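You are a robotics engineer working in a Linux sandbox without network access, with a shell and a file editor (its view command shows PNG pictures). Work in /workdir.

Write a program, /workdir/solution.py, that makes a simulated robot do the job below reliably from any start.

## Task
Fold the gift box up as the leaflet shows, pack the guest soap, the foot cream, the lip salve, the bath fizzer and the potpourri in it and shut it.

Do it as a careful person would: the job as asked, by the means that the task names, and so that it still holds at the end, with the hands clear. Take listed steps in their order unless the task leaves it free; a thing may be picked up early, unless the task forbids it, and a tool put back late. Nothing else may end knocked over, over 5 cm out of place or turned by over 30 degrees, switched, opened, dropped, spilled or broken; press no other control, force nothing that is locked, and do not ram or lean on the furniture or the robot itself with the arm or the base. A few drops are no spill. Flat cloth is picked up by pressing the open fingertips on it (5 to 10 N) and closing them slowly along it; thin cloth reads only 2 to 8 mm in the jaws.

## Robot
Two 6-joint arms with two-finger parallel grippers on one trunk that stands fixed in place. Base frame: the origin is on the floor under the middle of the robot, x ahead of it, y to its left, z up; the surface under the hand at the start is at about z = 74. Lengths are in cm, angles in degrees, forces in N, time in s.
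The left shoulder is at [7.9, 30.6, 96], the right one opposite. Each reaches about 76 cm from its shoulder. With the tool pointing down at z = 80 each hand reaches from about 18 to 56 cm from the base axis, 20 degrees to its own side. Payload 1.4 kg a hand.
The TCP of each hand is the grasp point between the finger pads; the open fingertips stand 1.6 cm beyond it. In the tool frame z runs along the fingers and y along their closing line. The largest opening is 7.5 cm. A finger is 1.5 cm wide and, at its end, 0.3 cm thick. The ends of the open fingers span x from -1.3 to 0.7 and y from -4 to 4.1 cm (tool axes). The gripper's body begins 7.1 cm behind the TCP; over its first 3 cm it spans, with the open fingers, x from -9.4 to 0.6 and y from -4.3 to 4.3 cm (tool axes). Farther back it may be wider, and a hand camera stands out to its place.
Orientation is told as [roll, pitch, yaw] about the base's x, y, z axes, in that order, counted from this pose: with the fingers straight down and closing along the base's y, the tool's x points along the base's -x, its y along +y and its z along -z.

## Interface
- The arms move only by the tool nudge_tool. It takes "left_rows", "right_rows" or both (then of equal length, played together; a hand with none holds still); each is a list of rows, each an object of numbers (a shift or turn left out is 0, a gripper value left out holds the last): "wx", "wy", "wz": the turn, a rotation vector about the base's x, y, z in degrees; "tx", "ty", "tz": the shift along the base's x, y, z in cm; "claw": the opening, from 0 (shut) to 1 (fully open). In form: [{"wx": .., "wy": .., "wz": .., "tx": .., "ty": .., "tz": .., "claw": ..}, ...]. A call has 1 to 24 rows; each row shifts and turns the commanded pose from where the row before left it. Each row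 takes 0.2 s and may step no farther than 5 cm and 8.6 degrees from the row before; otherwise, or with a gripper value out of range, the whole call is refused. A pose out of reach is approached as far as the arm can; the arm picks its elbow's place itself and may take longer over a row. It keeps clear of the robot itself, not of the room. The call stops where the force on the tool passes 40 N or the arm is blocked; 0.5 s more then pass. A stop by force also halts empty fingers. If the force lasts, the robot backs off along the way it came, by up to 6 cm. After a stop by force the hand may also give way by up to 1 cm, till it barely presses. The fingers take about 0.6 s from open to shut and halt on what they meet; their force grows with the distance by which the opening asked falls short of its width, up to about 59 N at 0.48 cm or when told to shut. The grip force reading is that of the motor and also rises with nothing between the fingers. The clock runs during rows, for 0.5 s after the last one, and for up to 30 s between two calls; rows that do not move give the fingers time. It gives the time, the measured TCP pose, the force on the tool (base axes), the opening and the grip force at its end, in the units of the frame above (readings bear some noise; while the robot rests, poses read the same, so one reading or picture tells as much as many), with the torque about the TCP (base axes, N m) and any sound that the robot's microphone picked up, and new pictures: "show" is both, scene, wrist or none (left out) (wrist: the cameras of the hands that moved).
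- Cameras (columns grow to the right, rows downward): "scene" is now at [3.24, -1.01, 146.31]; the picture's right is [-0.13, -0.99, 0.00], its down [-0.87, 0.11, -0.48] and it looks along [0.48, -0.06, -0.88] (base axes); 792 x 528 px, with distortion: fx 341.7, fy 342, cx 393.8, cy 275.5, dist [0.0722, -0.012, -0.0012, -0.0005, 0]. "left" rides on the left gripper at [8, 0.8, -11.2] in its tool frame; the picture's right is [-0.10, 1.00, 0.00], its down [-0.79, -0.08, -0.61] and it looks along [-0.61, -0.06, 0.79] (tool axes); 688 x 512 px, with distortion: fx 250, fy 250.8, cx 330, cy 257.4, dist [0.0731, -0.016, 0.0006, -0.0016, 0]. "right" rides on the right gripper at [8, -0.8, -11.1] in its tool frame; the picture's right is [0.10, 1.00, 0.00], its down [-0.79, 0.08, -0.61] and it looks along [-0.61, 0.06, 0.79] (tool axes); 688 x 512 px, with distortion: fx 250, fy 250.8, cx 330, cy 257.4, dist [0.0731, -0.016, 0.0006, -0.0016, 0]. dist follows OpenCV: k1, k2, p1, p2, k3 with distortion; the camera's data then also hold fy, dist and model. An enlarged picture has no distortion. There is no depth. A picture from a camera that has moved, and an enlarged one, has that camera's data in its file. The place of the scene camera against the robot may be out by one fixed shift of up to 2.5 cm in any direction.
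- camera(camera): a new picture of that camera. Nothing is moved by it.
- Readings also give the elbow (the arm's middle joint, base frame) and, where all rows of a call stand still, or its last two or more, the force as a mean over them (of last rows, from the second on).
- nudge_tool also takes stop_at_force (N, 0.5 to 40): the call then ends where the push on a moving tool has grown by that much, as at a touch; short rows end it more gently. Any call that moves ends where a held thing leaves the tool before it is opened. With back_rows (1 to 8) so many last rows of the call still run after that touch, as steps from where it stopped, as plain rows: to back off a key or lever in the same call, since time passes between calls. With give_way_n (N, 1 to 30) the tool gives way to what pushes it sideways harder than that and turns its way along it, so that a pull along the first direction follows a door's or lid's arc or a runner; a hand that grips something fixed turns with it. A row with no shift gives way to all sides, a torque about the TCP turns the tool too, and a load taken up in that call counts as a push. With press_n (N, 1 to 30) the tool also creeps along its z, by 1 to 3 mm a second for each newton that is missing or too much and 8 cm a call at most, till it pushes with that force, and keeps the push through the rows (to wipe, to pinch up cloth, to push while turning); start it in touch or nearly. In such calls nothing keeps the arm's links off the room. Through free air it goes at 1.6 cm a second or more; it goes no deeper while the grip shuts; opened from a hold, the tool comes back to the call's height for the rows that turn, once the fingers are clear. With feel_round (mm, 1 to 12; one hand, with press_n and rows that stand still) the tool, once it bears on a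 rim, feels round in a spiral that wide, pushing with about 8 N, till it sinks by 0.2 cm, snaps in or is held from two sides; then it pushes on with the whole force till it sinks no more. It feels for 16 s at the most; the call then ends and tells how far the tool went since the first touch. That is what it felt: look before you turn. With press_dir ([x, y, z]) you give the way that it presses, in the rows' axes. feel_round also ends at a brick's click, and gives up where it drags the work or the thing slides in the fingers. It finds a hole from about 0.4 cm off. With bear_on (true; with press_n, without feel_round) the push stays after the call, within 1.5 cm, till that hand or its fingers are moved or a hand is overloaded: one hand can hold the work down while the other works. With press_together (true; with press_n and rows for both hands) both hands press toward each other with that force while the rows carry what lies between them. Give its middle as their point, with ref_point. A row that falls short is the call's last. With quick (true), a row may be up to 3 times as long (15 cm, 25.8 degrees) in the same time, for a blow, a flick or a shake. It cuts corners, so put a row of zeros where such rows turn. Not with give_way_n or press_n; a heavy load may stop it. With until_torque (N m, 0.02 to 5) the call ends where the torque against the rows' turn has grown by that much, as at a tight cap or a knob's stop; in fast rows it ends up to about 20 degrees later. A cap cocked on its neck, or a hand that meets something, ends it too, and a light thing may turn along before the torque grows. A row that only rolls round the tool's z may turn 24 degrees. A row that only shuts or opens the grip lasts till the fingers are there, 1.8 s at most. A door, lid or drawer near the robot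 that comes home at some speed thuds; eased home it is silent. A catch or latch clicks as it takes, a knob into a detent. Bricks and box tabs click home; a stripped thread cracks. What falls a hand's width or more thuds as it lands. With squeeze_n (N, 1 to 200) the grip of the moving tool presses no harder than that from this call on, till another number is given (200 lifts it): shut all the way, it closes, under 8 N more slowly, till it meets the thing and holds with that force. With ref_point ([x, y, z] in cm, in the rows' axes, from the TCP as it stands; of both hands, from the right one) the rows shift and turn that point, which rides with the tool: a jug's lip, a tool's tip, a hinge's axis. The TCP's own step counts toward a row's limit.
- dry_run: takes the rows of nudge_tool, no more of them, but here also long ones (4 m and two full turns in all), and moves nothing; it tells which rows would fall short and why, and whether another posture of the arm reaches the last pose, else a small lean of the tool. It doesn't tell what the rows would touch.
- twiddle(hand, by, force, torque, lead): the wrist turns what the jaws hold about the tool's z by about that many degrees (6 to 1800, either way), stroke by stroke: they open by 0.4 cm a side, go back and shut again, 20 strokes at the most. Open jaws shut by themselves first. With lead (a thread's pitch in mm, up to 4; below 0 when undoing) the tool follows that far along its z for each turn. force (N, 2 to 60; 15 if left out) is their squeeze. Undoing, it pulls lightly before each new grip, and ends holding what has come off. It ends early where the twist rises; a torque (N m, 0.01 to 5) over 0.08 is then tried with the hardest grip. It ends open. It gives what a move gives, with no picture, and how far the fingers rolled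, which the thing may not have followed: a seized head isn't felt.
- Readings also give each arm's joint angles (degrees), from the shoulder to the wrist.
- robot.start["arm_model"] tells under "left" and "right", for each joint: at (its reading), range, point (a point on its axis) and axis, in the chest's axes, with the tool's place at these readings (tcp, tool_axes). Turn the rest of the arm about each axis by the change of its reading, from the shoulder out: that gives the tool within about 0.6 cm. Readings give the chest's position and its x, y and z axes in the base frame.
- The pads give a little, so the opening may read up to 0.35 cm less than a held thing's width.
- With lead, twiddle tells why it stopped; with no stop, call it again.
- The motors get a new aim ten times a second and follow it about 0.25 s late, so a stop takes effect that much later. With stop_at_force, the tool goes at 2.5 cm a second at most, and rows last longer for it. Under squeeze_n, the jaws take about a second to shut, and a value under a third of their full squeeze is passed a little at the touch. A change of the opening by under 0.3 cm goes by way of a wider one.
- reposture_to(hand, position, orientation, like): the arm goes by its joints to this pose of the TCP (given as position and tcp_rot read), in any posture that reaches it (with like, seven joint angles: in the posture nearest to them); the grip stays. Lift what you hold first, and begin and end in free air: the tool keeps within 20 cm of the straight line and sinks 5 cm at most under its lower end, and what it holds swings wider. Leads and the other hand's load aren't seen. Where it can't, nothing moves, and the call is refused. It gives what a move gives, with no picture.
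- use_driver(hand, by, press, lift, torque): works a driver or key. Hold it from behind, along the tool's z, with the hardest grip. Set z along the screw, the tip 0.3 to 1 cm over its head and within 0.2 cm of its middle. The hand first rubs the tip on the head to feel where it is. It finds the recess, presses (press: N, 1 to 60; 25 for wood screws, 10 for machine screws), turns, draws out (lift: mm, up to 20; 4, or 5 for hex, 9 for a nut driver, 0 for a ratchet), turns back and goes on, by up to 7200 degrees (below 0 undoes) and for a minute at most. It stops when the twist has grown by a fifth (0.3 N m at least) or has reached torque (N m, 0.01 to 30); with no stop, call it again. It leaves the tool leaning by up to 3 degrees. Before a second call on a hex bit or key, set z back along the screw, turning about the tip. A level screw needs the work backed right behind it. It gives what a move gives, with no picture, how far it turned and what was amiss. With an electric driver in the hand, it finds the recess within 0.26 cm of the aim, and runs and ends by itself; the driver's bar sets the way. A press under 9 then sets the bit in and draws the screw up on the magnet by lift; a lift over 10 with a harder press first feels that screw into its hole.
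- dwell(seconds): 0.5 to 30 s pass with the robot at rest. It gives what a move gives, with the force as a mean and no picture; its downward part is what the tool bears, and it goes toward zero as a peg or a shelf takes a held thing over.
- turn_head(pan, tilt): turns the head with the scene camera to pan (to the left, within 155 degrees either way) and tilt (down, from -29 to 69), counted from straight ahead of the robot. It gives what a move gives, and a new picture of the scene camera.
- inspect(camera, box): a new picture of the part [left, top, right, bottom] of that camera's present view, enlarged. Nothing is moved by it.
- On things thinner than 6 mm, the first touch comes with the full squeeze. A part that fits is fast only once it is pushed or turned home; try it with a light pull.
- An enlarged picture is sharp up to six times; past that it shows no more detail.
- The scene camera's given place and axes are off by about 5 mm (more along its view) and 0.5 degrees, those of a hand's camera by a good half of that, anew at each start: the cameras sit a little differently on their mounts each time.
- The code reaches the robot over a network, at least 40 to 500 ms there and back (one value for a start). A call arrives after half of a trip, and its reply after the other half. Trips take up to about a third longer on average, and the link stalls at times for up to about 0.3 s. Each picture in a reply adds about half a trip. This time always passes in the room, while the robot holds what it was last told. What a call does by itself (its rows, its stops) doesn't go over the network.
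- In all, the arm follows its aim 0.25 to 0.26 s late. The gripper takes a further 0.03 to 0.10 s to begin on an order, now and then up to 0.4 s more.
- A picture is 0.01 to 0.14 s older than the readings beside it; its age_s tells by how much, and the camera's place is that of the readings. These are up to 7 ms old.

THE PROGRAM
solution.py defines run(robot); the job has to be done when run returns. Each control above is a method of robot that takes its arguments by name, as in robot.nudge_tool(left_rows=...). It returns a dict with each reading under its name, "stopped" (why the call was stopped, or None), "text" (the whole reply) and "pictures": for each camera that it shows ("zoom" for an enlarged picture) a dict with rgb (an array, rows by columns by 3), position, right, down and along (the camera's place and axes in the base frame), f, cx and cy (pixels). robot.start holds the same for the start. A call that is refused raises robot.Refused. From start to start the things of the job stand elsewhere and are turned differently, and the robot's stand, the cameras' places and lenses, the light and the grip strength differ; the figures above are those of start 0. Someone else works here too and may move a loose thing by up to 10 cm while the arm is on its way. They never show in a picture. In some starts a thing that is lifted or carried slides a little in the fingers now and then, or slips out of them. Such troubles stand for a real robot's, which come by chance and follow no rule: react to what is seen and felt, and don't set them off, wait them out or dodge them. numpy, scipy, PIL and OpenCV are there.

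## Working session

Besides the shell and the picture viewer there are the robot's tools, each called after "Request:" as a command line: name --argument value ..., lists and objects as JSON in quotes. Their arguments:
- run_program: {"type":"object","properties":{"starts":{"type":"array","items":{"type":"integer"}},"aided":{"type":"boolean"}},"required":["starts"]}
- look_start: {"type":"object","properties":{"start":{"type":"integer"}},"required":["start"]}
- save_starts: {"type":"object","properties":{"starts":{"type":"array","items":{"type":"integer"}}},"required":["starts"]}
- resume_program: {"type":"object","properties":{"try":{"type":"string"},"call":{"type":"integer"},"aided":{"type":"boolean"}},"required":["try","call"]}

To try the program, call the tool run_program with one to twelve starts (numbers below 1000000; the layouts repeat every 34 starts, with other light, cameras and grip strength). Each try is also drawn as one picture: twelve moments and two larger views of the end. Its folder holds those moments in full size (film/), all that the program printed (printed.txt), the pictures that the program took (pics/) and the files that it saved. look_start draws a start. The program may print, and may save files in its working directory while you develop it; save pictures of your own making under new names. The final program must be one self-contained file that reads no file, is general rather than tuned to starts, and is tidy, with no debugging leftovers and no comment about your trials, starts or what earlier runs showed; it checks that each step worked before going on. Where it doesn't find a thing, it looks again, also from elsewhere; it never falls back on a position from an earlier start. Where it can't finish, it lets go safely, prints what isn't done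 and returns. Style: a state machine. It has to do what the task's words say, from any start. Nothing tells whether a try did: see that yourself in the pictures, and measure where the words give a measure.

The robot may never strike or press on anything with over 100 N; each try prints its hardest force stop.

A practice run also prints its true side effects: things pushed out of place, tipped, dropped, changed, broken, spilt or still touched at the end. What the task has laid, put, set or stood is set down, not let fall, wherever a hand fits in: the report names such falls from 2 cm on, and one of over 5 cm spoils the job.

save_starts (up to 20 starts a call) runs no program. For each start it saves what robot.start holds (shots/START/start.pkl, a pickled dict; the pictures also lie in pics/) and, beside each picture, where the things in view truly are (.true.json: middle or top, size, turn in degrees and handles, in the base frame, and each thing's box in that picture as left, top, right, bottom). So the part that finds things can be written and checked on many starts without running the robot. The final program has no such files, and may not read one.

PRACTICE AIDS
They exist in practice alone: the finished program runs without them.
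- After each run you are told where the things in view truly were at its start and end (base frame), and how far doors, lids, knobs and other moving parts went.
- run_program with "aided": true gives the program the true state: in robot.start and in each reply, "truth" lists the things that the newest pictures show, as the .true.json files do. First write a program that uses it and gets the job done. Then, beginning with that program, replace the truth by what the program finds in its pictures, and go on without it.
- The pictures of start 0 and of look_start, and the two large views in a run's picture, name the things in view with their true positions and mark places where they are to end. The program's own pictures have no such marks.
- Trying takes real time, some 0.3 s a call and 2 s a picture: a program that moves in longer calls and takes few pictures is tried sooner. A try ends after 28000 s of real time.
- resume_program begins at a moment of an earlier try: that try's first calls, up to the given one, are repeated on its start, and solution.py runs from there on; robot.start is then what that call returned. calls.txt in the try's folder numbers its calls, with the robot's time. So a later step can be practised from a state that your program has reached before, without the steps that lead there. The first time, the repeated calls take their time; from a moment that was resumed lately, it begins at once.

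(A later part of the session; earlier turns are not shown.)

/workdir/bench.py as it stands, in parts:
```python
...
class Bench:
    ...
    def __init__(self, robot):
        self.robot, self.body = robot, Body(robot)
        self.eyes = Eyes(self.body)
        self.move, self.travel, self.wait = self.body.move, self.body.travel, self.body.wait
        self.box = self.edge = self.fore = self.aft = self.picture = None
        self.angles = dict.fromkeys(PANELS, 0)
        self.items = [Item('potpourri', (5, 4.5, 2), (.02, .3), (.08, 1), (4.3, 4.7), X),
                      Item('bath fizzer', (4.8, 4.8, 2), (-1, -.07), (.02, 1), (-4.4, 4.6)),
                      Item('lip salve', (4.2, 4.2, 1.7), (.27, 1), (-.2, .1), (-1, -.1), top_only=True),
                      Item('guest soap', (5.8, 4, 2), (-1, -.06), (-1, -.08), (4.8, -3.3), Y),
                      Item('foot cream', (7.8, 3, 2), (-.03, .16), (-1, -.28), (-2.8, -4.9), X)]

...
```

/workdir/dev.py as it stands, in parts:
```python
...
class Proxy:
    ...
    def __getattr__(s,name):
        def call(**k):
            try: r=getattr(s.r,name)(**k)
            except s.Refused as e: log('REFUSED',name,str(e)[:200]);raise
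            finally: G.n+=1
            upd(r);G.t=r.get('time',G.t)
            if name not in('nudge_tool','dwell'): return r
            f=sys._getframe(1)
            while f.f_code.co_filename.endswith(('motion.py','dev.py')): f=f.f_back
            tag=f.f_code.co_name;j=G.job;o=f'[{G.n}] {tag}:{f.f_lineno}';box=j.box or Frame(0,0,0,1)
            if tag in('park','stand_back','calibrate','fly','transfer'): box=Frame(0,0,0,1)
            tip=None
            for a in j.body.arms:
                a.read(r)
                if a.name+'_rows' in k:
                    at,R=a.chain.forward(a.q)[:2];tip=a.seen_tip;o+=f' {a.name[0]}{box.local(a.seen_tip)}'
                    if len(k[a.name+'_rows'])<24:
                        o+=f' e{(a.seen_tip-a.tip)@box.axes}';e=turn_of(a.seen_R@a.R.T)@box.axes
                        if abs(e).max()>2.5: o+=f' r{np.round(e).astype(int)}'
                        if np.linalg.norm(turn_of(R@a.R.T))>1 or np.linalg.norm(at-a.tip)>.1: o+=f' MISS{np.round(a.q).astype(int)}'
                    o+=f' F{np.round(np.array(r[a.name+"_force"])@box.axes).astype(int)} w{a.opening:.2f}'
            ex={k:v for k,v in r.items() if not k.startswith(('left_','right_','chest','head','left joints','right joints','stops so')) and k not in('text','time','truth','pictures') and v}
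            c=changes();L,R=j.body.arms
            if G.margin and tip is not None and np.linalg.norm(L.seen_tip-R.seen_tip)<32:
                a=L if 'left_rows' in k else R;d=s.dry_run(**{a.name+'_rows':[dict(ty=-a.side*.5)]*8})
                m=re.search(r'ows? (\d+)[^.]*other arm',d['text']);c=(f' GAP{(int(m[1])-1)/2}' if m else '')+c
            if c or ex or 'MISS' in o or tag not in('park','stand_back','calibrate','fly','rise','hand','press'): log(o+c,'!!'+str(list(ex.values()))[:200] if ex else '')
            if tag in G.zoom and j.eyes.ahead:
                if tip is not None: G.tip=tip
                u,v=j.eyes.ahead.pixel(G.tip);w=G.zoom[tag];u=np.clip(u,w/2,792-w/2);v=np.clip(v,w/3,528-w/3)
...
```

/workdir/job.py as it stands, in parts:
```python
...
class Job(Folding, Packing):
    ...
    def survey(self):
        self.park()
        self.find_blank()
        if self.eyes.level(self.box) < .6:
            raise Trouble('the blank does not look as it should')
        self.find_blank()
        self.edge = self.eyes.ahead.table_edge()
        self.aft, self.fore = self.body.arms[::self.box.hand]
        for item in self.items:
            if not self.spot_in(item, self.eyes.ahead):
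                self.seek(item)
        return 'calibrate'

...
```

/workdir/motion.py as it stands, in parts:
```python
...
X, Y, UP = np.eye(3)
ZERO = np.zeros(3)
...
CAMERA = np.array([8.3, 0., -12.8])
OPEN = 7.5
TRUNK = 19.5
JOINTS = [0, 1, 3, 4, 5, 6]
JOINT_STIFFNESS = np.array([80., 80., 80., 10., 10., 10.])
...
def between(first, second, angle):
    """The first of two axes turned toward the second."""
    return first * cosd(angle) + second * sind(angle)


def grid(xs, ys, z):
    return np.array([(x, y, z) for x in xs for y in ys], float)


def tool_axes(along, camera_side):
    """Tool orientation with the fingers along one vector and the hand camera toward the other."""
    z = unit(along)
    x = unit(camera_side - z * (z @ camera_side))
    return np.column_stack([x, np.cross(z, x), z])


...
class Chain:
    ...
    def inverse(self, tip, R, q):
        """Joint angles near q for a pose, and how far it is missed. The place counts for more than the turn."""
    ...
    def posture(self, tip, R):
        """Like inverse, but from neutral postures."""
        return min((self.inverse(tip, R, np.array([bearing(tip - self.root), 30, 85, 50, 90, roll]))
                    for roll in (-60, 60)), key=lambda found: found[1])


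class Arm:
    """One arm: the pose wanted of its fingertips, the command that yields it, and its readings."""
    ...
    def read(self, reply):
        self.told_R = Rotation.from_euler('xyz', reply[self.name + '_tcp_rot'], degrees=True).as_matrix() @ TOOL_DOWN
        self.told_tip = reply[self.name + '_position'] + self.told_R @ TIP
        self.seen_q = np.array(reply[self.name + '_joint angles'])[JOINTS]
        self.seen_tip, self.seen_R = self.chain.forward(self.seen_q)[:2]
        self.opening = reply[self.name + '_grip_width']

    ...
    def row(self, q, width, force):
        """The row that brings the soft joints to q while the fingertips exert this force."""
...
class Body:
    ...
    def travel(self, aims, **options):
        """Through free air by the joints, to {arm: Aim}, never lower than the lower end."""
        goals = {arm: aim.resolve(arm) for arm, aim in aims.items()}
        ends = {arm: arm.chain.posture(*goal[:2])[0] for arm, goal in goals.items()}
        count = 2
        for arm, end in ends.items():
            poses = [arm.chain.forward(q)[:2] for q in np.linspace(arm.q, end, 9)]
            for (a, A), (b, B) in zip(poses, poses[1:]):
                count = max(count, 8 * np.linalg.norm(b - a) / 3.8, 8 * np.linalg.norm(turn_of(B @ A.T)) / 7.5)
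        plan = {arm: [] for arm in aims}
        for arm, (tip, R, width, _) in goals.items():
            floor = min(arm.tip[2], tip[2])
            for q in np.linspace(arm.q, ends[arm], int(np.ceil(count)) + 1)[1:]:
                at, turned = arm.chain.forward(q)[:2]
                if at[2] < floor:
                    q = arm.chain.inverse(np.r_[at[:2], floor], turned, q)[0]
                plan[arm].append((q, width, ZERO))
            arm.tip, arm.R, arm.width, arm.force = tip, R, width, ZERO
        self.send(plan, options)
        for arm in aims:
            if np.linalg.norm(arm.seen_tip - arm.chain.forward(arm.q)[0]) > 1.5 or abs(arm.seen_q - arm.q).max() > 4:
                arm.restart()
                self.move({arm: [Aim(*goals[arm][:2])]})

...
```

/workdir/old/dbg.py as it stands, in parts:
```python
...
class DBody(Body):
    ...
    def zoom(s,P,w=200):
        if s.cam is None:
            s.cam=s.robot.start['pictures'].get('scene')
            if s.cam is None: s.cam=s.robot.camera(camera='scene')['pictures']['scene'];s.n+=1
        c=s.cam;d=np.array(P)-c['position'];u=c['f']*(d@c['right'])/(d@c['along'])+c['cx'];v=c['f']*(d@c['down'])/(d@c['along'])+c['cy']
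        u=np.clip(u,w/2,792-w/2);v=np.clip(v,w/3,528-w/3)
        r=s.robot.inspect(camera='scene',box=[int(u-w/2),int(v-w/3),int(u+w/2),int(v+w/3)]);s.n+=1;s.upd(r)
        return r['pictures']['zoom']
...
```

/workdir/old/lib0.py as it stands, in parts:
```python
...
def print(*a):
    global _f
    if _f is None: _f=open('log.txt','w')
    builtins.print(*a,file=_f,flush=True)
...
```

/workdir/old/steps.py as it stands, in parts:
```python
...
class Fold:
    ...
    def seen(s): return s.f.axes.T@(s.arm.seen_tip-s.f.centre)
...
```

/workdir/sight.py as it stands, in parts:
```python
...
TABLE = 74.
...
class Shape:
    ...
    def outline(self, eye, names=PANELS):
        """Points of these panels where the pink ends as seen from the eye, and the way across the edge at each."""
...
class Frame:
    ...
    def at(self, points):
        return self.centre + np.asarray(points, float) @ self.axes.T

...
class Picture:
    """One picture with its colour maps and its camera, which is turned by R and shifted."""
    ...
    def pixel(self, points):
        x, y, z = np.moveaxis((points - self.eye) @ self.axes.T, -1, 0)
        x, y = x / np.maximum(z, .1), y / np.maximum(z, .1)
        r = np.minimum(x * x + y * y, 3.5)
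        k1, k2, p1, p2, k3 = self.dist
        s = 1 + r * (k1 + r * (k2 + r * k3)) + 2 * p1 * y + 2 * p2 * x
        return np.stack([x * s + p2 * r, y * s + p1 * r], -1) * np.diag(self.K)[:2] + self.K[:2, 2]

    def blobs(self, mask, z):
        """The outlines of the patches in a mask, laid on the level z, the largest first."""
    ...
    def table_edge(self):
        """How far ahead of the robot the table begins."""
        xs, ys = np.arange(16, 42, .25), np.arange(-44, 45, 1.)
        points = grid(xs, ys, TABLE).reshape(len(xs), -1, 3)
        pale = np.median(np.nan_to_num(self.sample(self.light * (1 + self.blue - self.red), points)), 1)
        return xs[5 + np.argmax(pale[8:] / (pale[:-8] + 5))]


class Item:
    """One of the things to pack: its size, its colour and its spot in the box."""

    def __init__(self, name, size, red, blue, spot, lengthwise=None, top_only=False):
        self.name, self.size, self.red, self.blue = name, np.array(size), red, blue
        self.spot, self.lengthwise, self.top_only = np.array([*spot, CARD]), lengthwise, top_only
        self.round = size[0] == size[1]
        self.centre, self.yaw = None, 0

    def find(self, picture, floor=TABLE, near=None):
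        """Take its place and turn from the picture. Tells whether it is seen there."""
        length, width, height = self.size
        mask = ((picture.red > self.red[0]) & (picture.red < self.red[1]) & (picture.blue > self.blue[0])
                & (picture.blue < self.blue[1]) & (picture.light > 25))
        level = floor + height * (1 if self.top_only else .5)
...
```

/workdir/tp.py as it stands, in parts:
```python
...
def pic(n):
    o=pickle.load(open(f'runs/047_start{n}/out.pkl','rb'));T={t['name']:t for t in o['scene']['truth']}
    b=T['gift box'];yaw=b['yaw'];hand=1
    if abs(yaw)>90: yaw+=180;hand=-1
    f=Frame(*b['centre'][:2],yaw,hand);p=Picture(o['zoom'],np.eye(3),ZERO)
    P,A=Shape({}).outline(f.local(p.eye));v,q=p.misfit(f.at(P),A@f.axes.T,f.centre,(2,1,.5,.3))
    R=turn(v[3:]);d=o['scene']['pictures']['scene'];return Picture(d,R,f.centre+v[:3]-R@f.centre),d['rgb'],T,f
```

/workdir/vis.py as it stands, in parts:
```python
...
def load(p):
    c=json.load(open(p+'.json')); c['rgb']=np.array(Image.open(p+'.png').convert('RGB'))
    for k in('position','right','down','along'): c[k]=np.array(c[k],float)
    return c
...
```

View /workdir/pics/m.png

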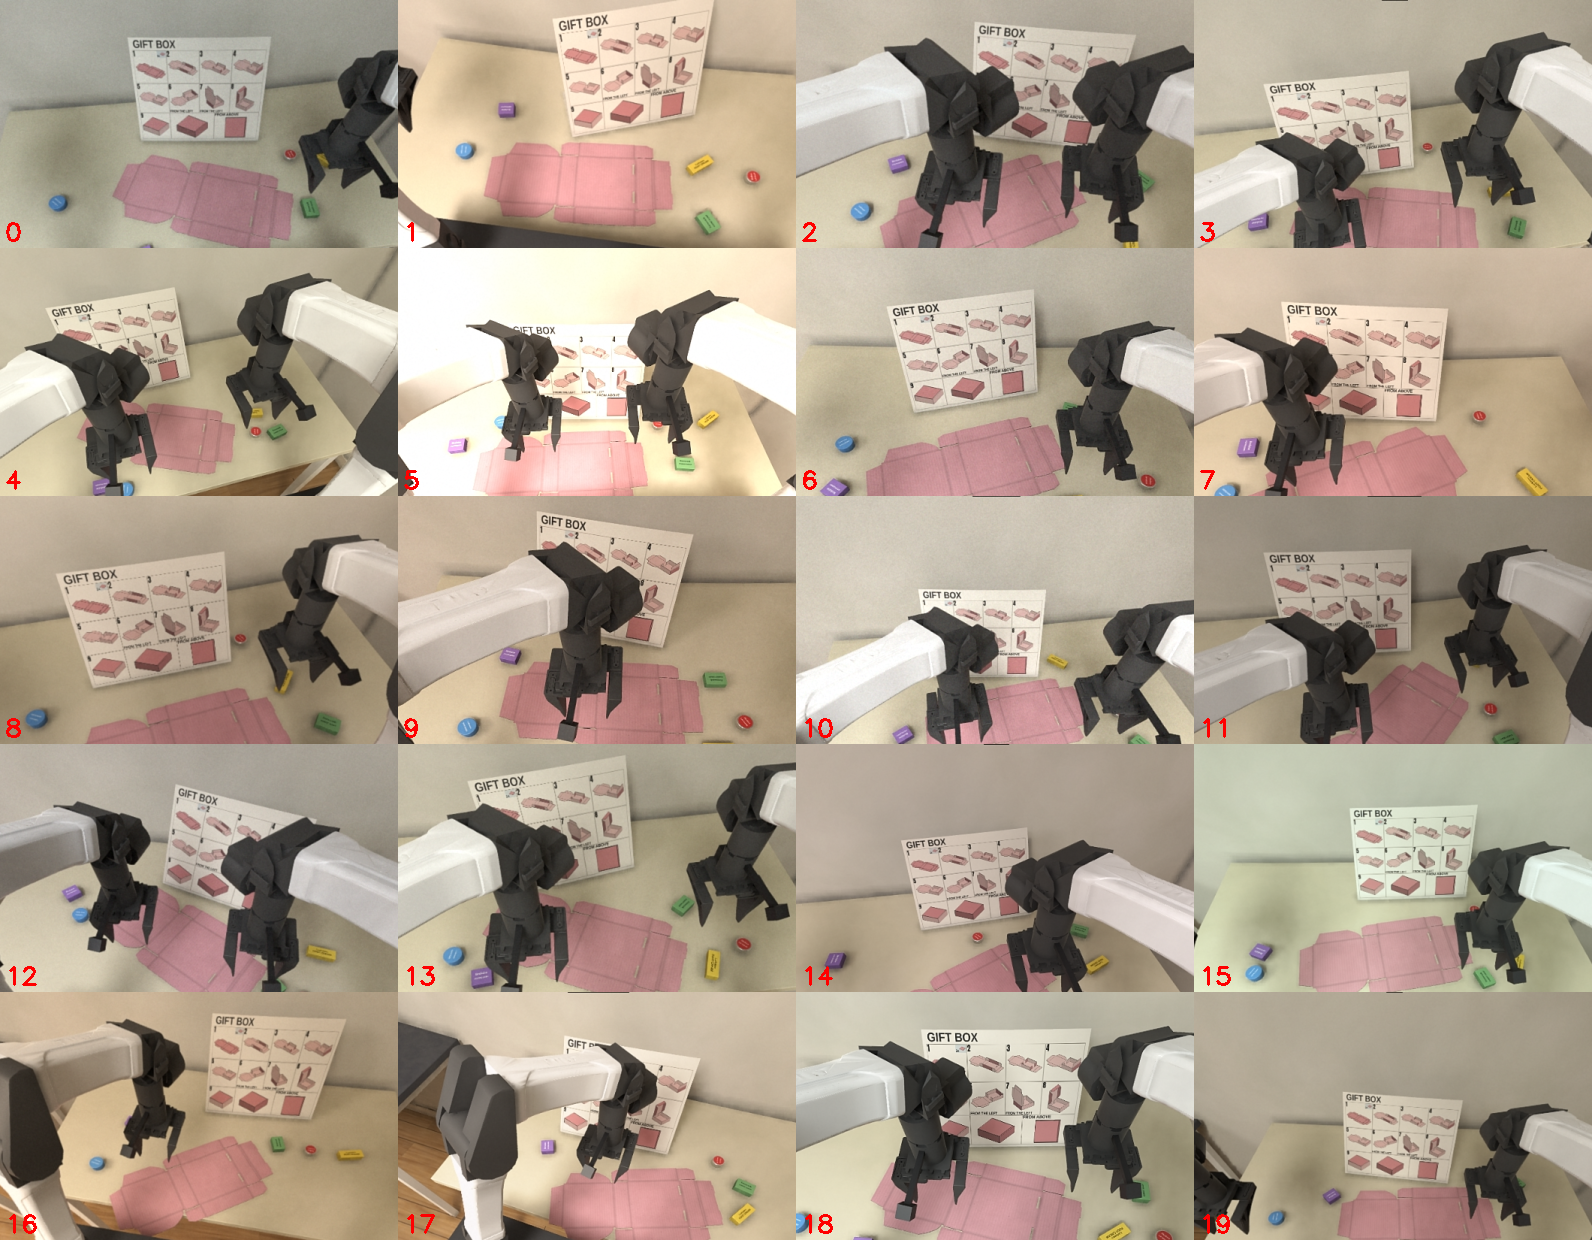

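```bash
cd /workdir && cat vis.py; cat > t.py <<'E'
from vis import *
ims=[]
for n in range(10):
    d=pickle.load(open(f'runs/047_start{n}/out.pkl','rb'))
    p=Picture(d['scene']['pictures']['scene'],np.eye(3),np.array([0,0,-2.1]))
    im=d['scene']['pictures']['scene']['rgb'][40:290,240:560,::-1]
    m=np.repeat((p.pink[40:290,240:560,None]*255).astype(np.uint8),3,2)
    ims.append(np.vstack([im,m]))
    print(n,[ (t['centre'],t['size'],t['yaw']) for t in d['scene']['truth'] if 'leaf' in t['name']])
cv2.imwrite('pics/m.png',np.vstack([np.hstack(ims[:5]),np.hstack(ims[5:])]))
E
python3 t.py; grep -il leaflet runs/057_start1/* runs/057_start1/pics/*.json | head -3
```

```text
import json,numpy as np,cv2
from PIL import Image
def load(p):
    c=json.load(open(p+'.json')); c['rgb']=np.array(Image.open(p+'.png').convert('RGB'))
    for k in('position','right','down','along'): c[k]=np.array(c[k],float)
    return c
def proj(c,P):
    d=np.asarray(P,float)-c['position'];z=d@c['along'];x=d@c['right']/z;y=d@c['down']/z
    if c.get('dist') is not None:
        k1,k2,p1,p2,k3=c['dist'];r=x*x+y*y;s=1+k1*r+k2*r*r+k3*r**3
        x,y=x*s+2*p1*x*y+p2*(r+2*x*x),y*s+p1*(r+2*y*y)+2*p2*x*y
    return np.stack([c['f']*x+c['cx'],c.get('fy',c['f'])*y+c['cy']],-1)Traceback (most recent call last):
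  File "/workdir/t.py", line 4, in <module>
    d=pickle.load(open(f'runs/047_start{n}/out.pkl','rb'))
      ^^^^^^
NameError: name 'pickle' is not defined. Did you forget to import 'pickle'?
grep: runs/057_start1/film: Is a directory
grep: runs/057_start1/pics: Is a directory
```

View /workdir/pics/m.png

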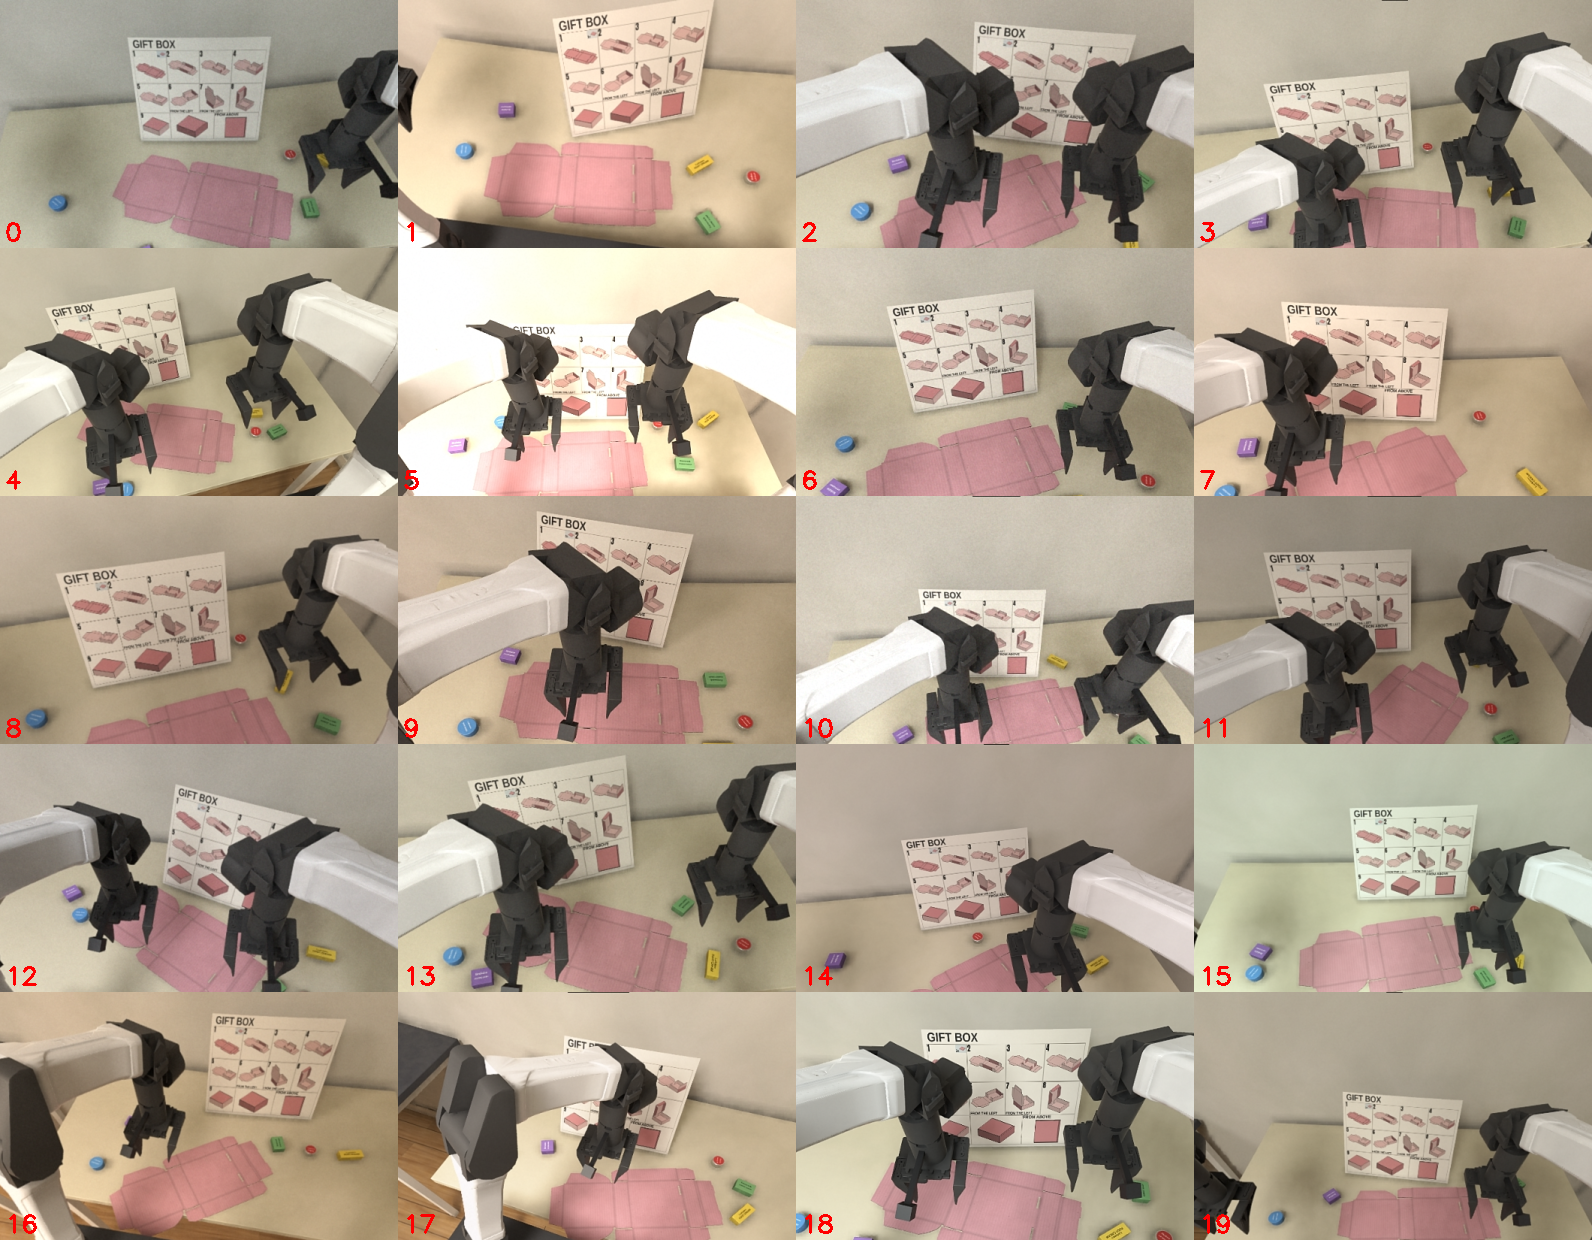

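```bash
cd /workdir && sed -i '1s/.*/from sight import *\nimport pickle/' t.py && python3 t.py
```

```text
0 []
1 []
2 []
3 []
4 []
5 []
6 []
7 []
8 []
9 []
```

View /workdir/pics/m.png

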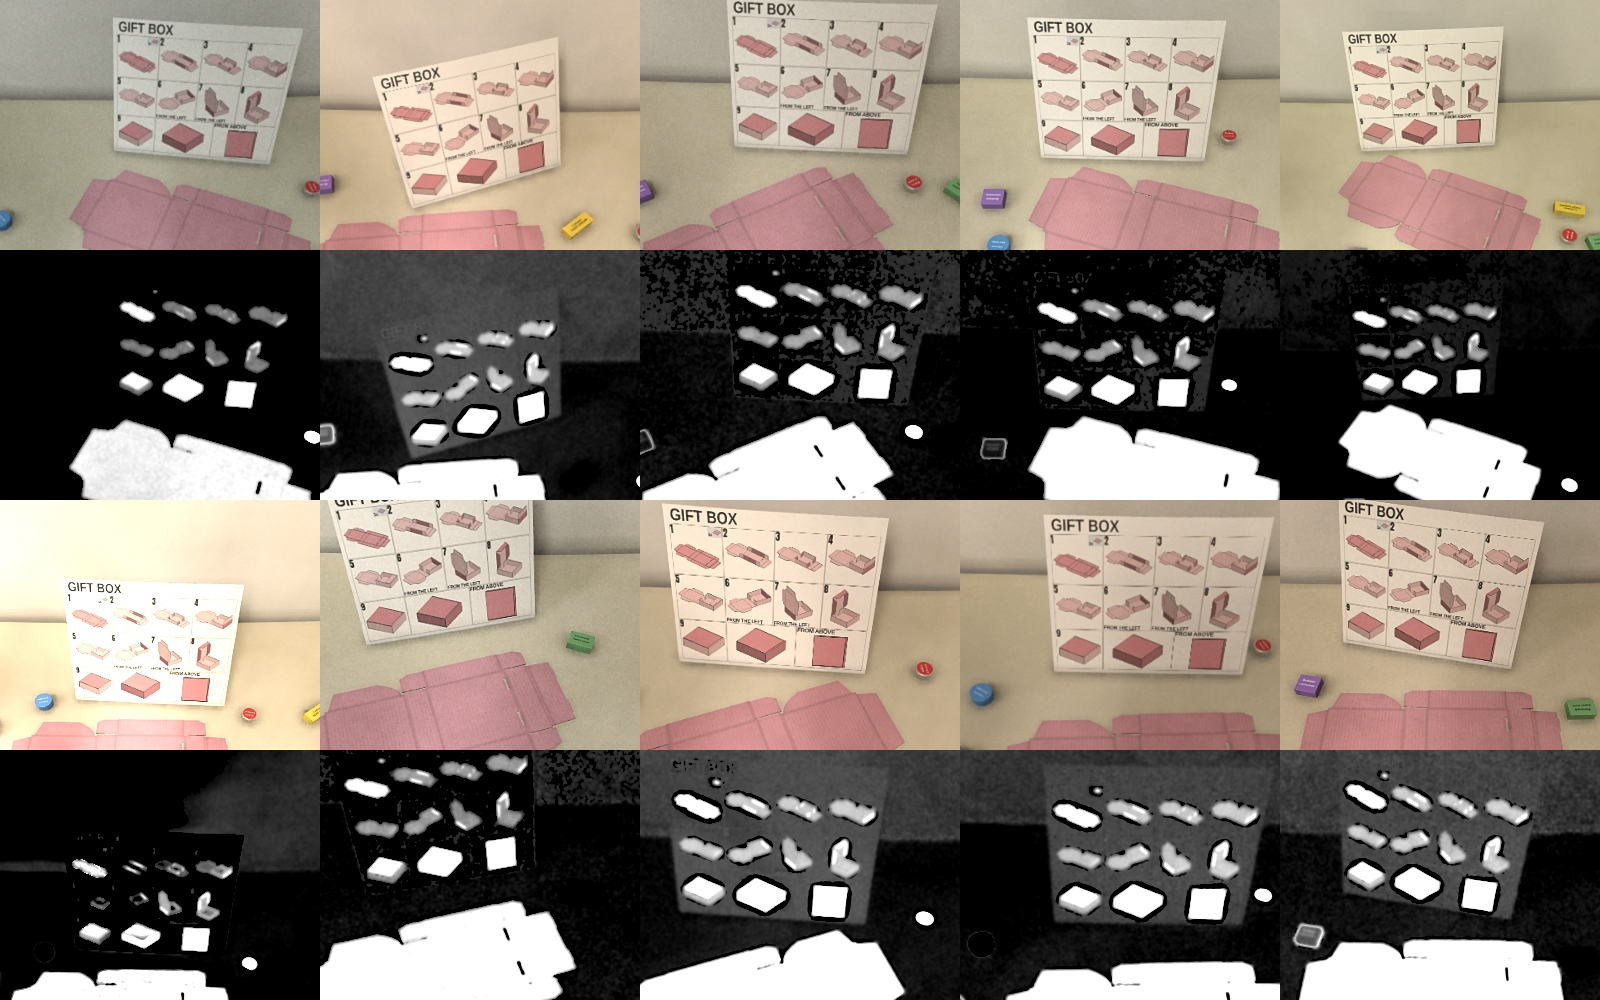

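```bash
cd /workdir && ls runs/001*/pics runs/002*/pics | head -40
```

```text
runs/001_start0/pics:
000_left.json
000_left.png
000_right.json
000_right.png
000_scene.json
000_scene.png
001_zoom.json
001_zoom.png
002_zoom.json
002_zoom.png
003_zoom.json
003_zoom.png
004_zoom.json
004_zoom.png
005_zoom.json
005_zoom.png
006_zoom.json
006_zoom.png
007_zoom.json
007_zoom.pngls: cannot access 'runs/002*/pics': No such file or directory
```

```bash
cd /workdir && python3 -c "
import cv2,glob
for f in sorted(glob.glob('runs/001_start0/pics/*zoom.png')): print(f,cv2.imread(f).shape)"
```

```text
runs/001_start0/pics/001_zoom.png (524, 792, 3)
runs/001_start0/pics/002_zoom.png (524, 792, 3)
runs/001_start0/pics/003_zoom.png (524, 792, 3)
runs/001_start0/pics/004_zoom.png (524, 792, 3)
runs/001_start0/pics/005_zoom.png (524, 792, 3)
runs/001_start0/pics/006_zoom.png (524, 792, 3)
runs/001_start0/pics/007_zoom.png (524, 792, 3)
```

View /workdir/runs/001_start0/pics/001_zoom.png

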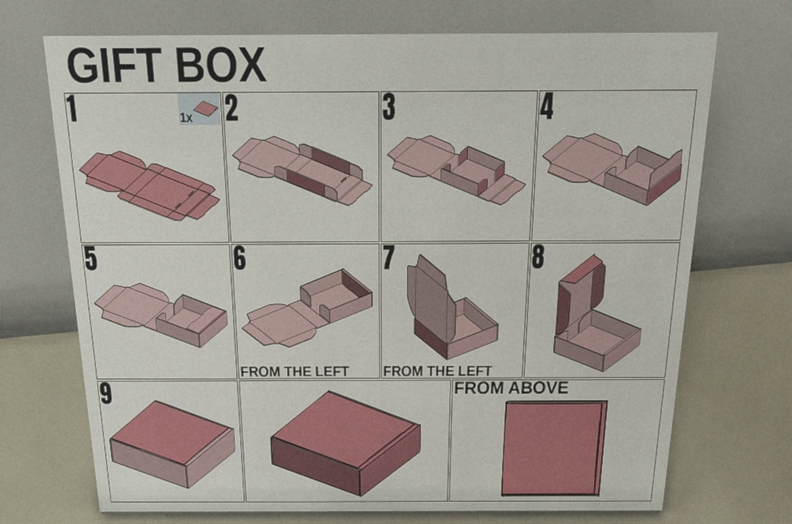

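```bash
cd /workdir && python3 - <<'E'
s=open('sight.py').read()
s=s.replace('''        return xs[5 + np.argmax(pale[8:] / (pale[:-8] + 5))]
''','''        return xs[5 + np.argmax(pale[8:] / (pale[:-8] + 5))]

    def leaflet(self):
        """Points on the leaflet's board, going by the three drawings of its lowest row; none if they are not seen."""
        drawings = [np.r_[outline.mean(0), TABLE] for outline in self.blobs(self.pink > .7, TABLE + 3.8)
                    if 12 < cv2.contourArea(outline) < 150]
        rows = [(left, right) for left, middle, right in itertools.permutations(drawings, 3)
                if 15 < left[1] - right[1] < 38 and abs(left[0] - right[0]) < 16
                and np.linalg.norm(.543 * left + .457 * right - middle) < 1.2]
        if not rows:
            return np.zeros((0, 3))
        left, right = min(rows, key=lambda row: row[0][0] + row[1][0])
        across = (right - left) / .658
        back = np.cross(UP, across)
        slope = between(UP * np.linalg.norm(across), back, 30)
        return left - .064 * back + grid(np.linspace(-.138, .862, 25), np.linspace(0, .8, 20), 0) @ [across, slope, ZERO]
''')
open('sight.py','w').write(s)
E
cat > t.py <<'E'
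from sight import *
import pickle
ims=[]
for n in range(10):
    d=pickle.load(open(f'runs/047_start{n}/out.pkl','rb'))
    p=Picture(d['scene']['pictures']['scene'],np.eye(3),np.array([0,0,-2.1]))
    im=d['scene']['pictures']['scene']['rgb'][...,::-1].copy();L=p.leaflet()
    for u in p.pixel(L): cv2.circle(im,tuple(np.round(u).astype(int).tolist()),0,(255,0,0),1)
    print(n,len(L) and np.round(L[[0,-20],:2]).tolist())
    ims.append(im[20:270,240:560])
cv2.imwrite('pics/m.png',np.vstack([np.hstack(ims[:5]),np.hstack(ims[5:])]))
E
python3 t.py
```

```text
0 [[73.0, 11.0], [66.0, -31.0]]
1 [[53.0, 16.0], [66.0, -24.0]]
2 [[71.0, 15.0], [67.0, -28.0]]
3 [[69.0, 19.0], [66.0, -23.0]]
4 [[76.0, 23.0], [77.0, -19.0]]
5 [[57.0, 23.0], [53.0, -20.0]]
6 [[71.0, 26.0], [78.0, -16.0]]
7 [[65.0, 27.0], [60.0, -16.0]]
8 [[62.0, 14.0], [60.0, -29.0]]
9 [[72.0, 23.0], [62.0, -19.0]]
```

View /workdir/pics/m.png

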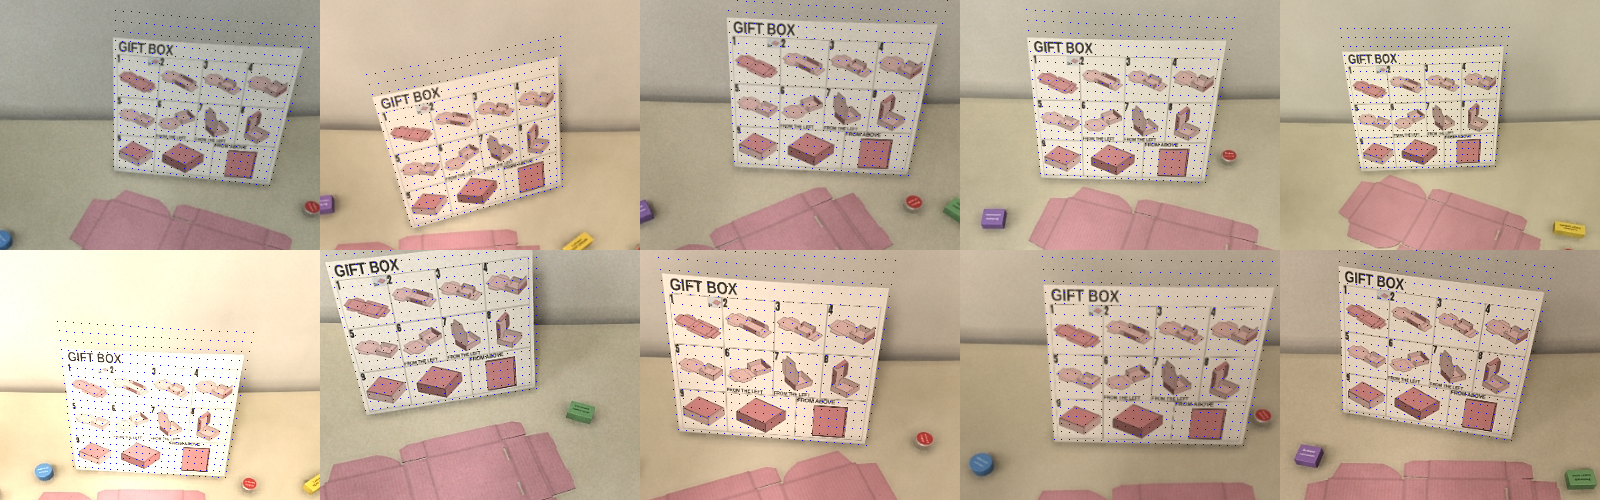

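```bash
cd /workdir && cat > ed.py <<'E'
def ed(f,*pairs):
    s=open(f).read()
    for a,b in zip(pairs[::2],pairs[1::2]):
        assert s.count(a)==1,(f,s.count(a),a[:70])
        s=s.replace(a,b)
    open(f,'w').write(s)
E
python3 - <<'E'
from ed import ed
ed('sight.py','np.linspace(0, .8, 20)','np.linspace(0, .72, 18)')
ed('motion.py','''TRUNK = 19.5
''','''TRUNK, CLEAR_AHEAD = 19.5, 45
''','''to {arm: Aim}, never lower than the lower end."""''','''to {arm: Aim}, without dipping or swinging out to the back of the table."""''',
'''            floor = min(arm.tip[2], tip[2])
''','''            floor, wall = min(arm.tip[2], tip[2]), max(arm.tip[0], tip[0], CLEAR_AHEAD)
''','''                if at[2] < floor:
                    q = arm.chain.inverse(np.r_[at[:2], floor], turned, q)[0]
''','''                if at[2] < floor or at[0] > wall:
                    q = arm.chain.inverse(np.array([min(at[0], wall), at[1], max(at[2], floor)]), turned, q)[0]
''')
ed('bench.py','self.box = self.edge = self.fore','self.box = self.edge = self.leaflet = self.fore')
ed('job.py','''        self.edge = self.eyes.ahead.table_edge()
''','''        self.edge, self.leaflet = self.eyes.ahead.table_edge(), self.eyes.ahead.leaflet()
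''')
E
cat > t.py <<'E'
from job import *
import pickle
st=pickle.load(open('shots/1/start.pkl','rb'));a=Arm(st,'right')
print(a.chain.root,a.chain.limits)
for lean in (30,35,40,45,48,52,60):
    R=tool_axes(between(-UP,X,lean),-X);o=[]
    for x in np.arange(60,82,.5):
        q,m=a.chain.posture(np.array([x,-30,75]),R)
        if m<.06: o=[x,q.round()]
    print(lean,o,'cam z',round((R@CAMERA)[2]+1,1))
E
python3 t.py
```

```text
[  5.99 -30.    91.9 ] [[-148.  -88.   15.  -88.    2. -118.]
 [ 173.  118.  175.   88.  178.  118.]]
30 [np.float64(68.5), array([ 0., 80., 26., 44., 90., -0.])] cam z 7.9
35 [np.float64(71.0), array([ 0., 86., 17., 42., 90., -0.])] cam z 6.7
40 [np.float64(73.0), array([ 0., 87., 17., 36., 90., -0.])] cam z 5.5
45 [np.float64(74.5), array([ 0., 83., 27., 24., 90., -0.])] cam z 4.2
48 [np.float64(75.5), array([ 0., 84., 28., 20., 90., -0.])] cam z 3.4
52 [np.float64(77.0), array([ 0., 87., 25., 16., 90., -0.])] cam z 2.3
60 [np.float64(79.5), array([ 0., 92., 20.,  8., 90., -0.])] cam z 0.2
```

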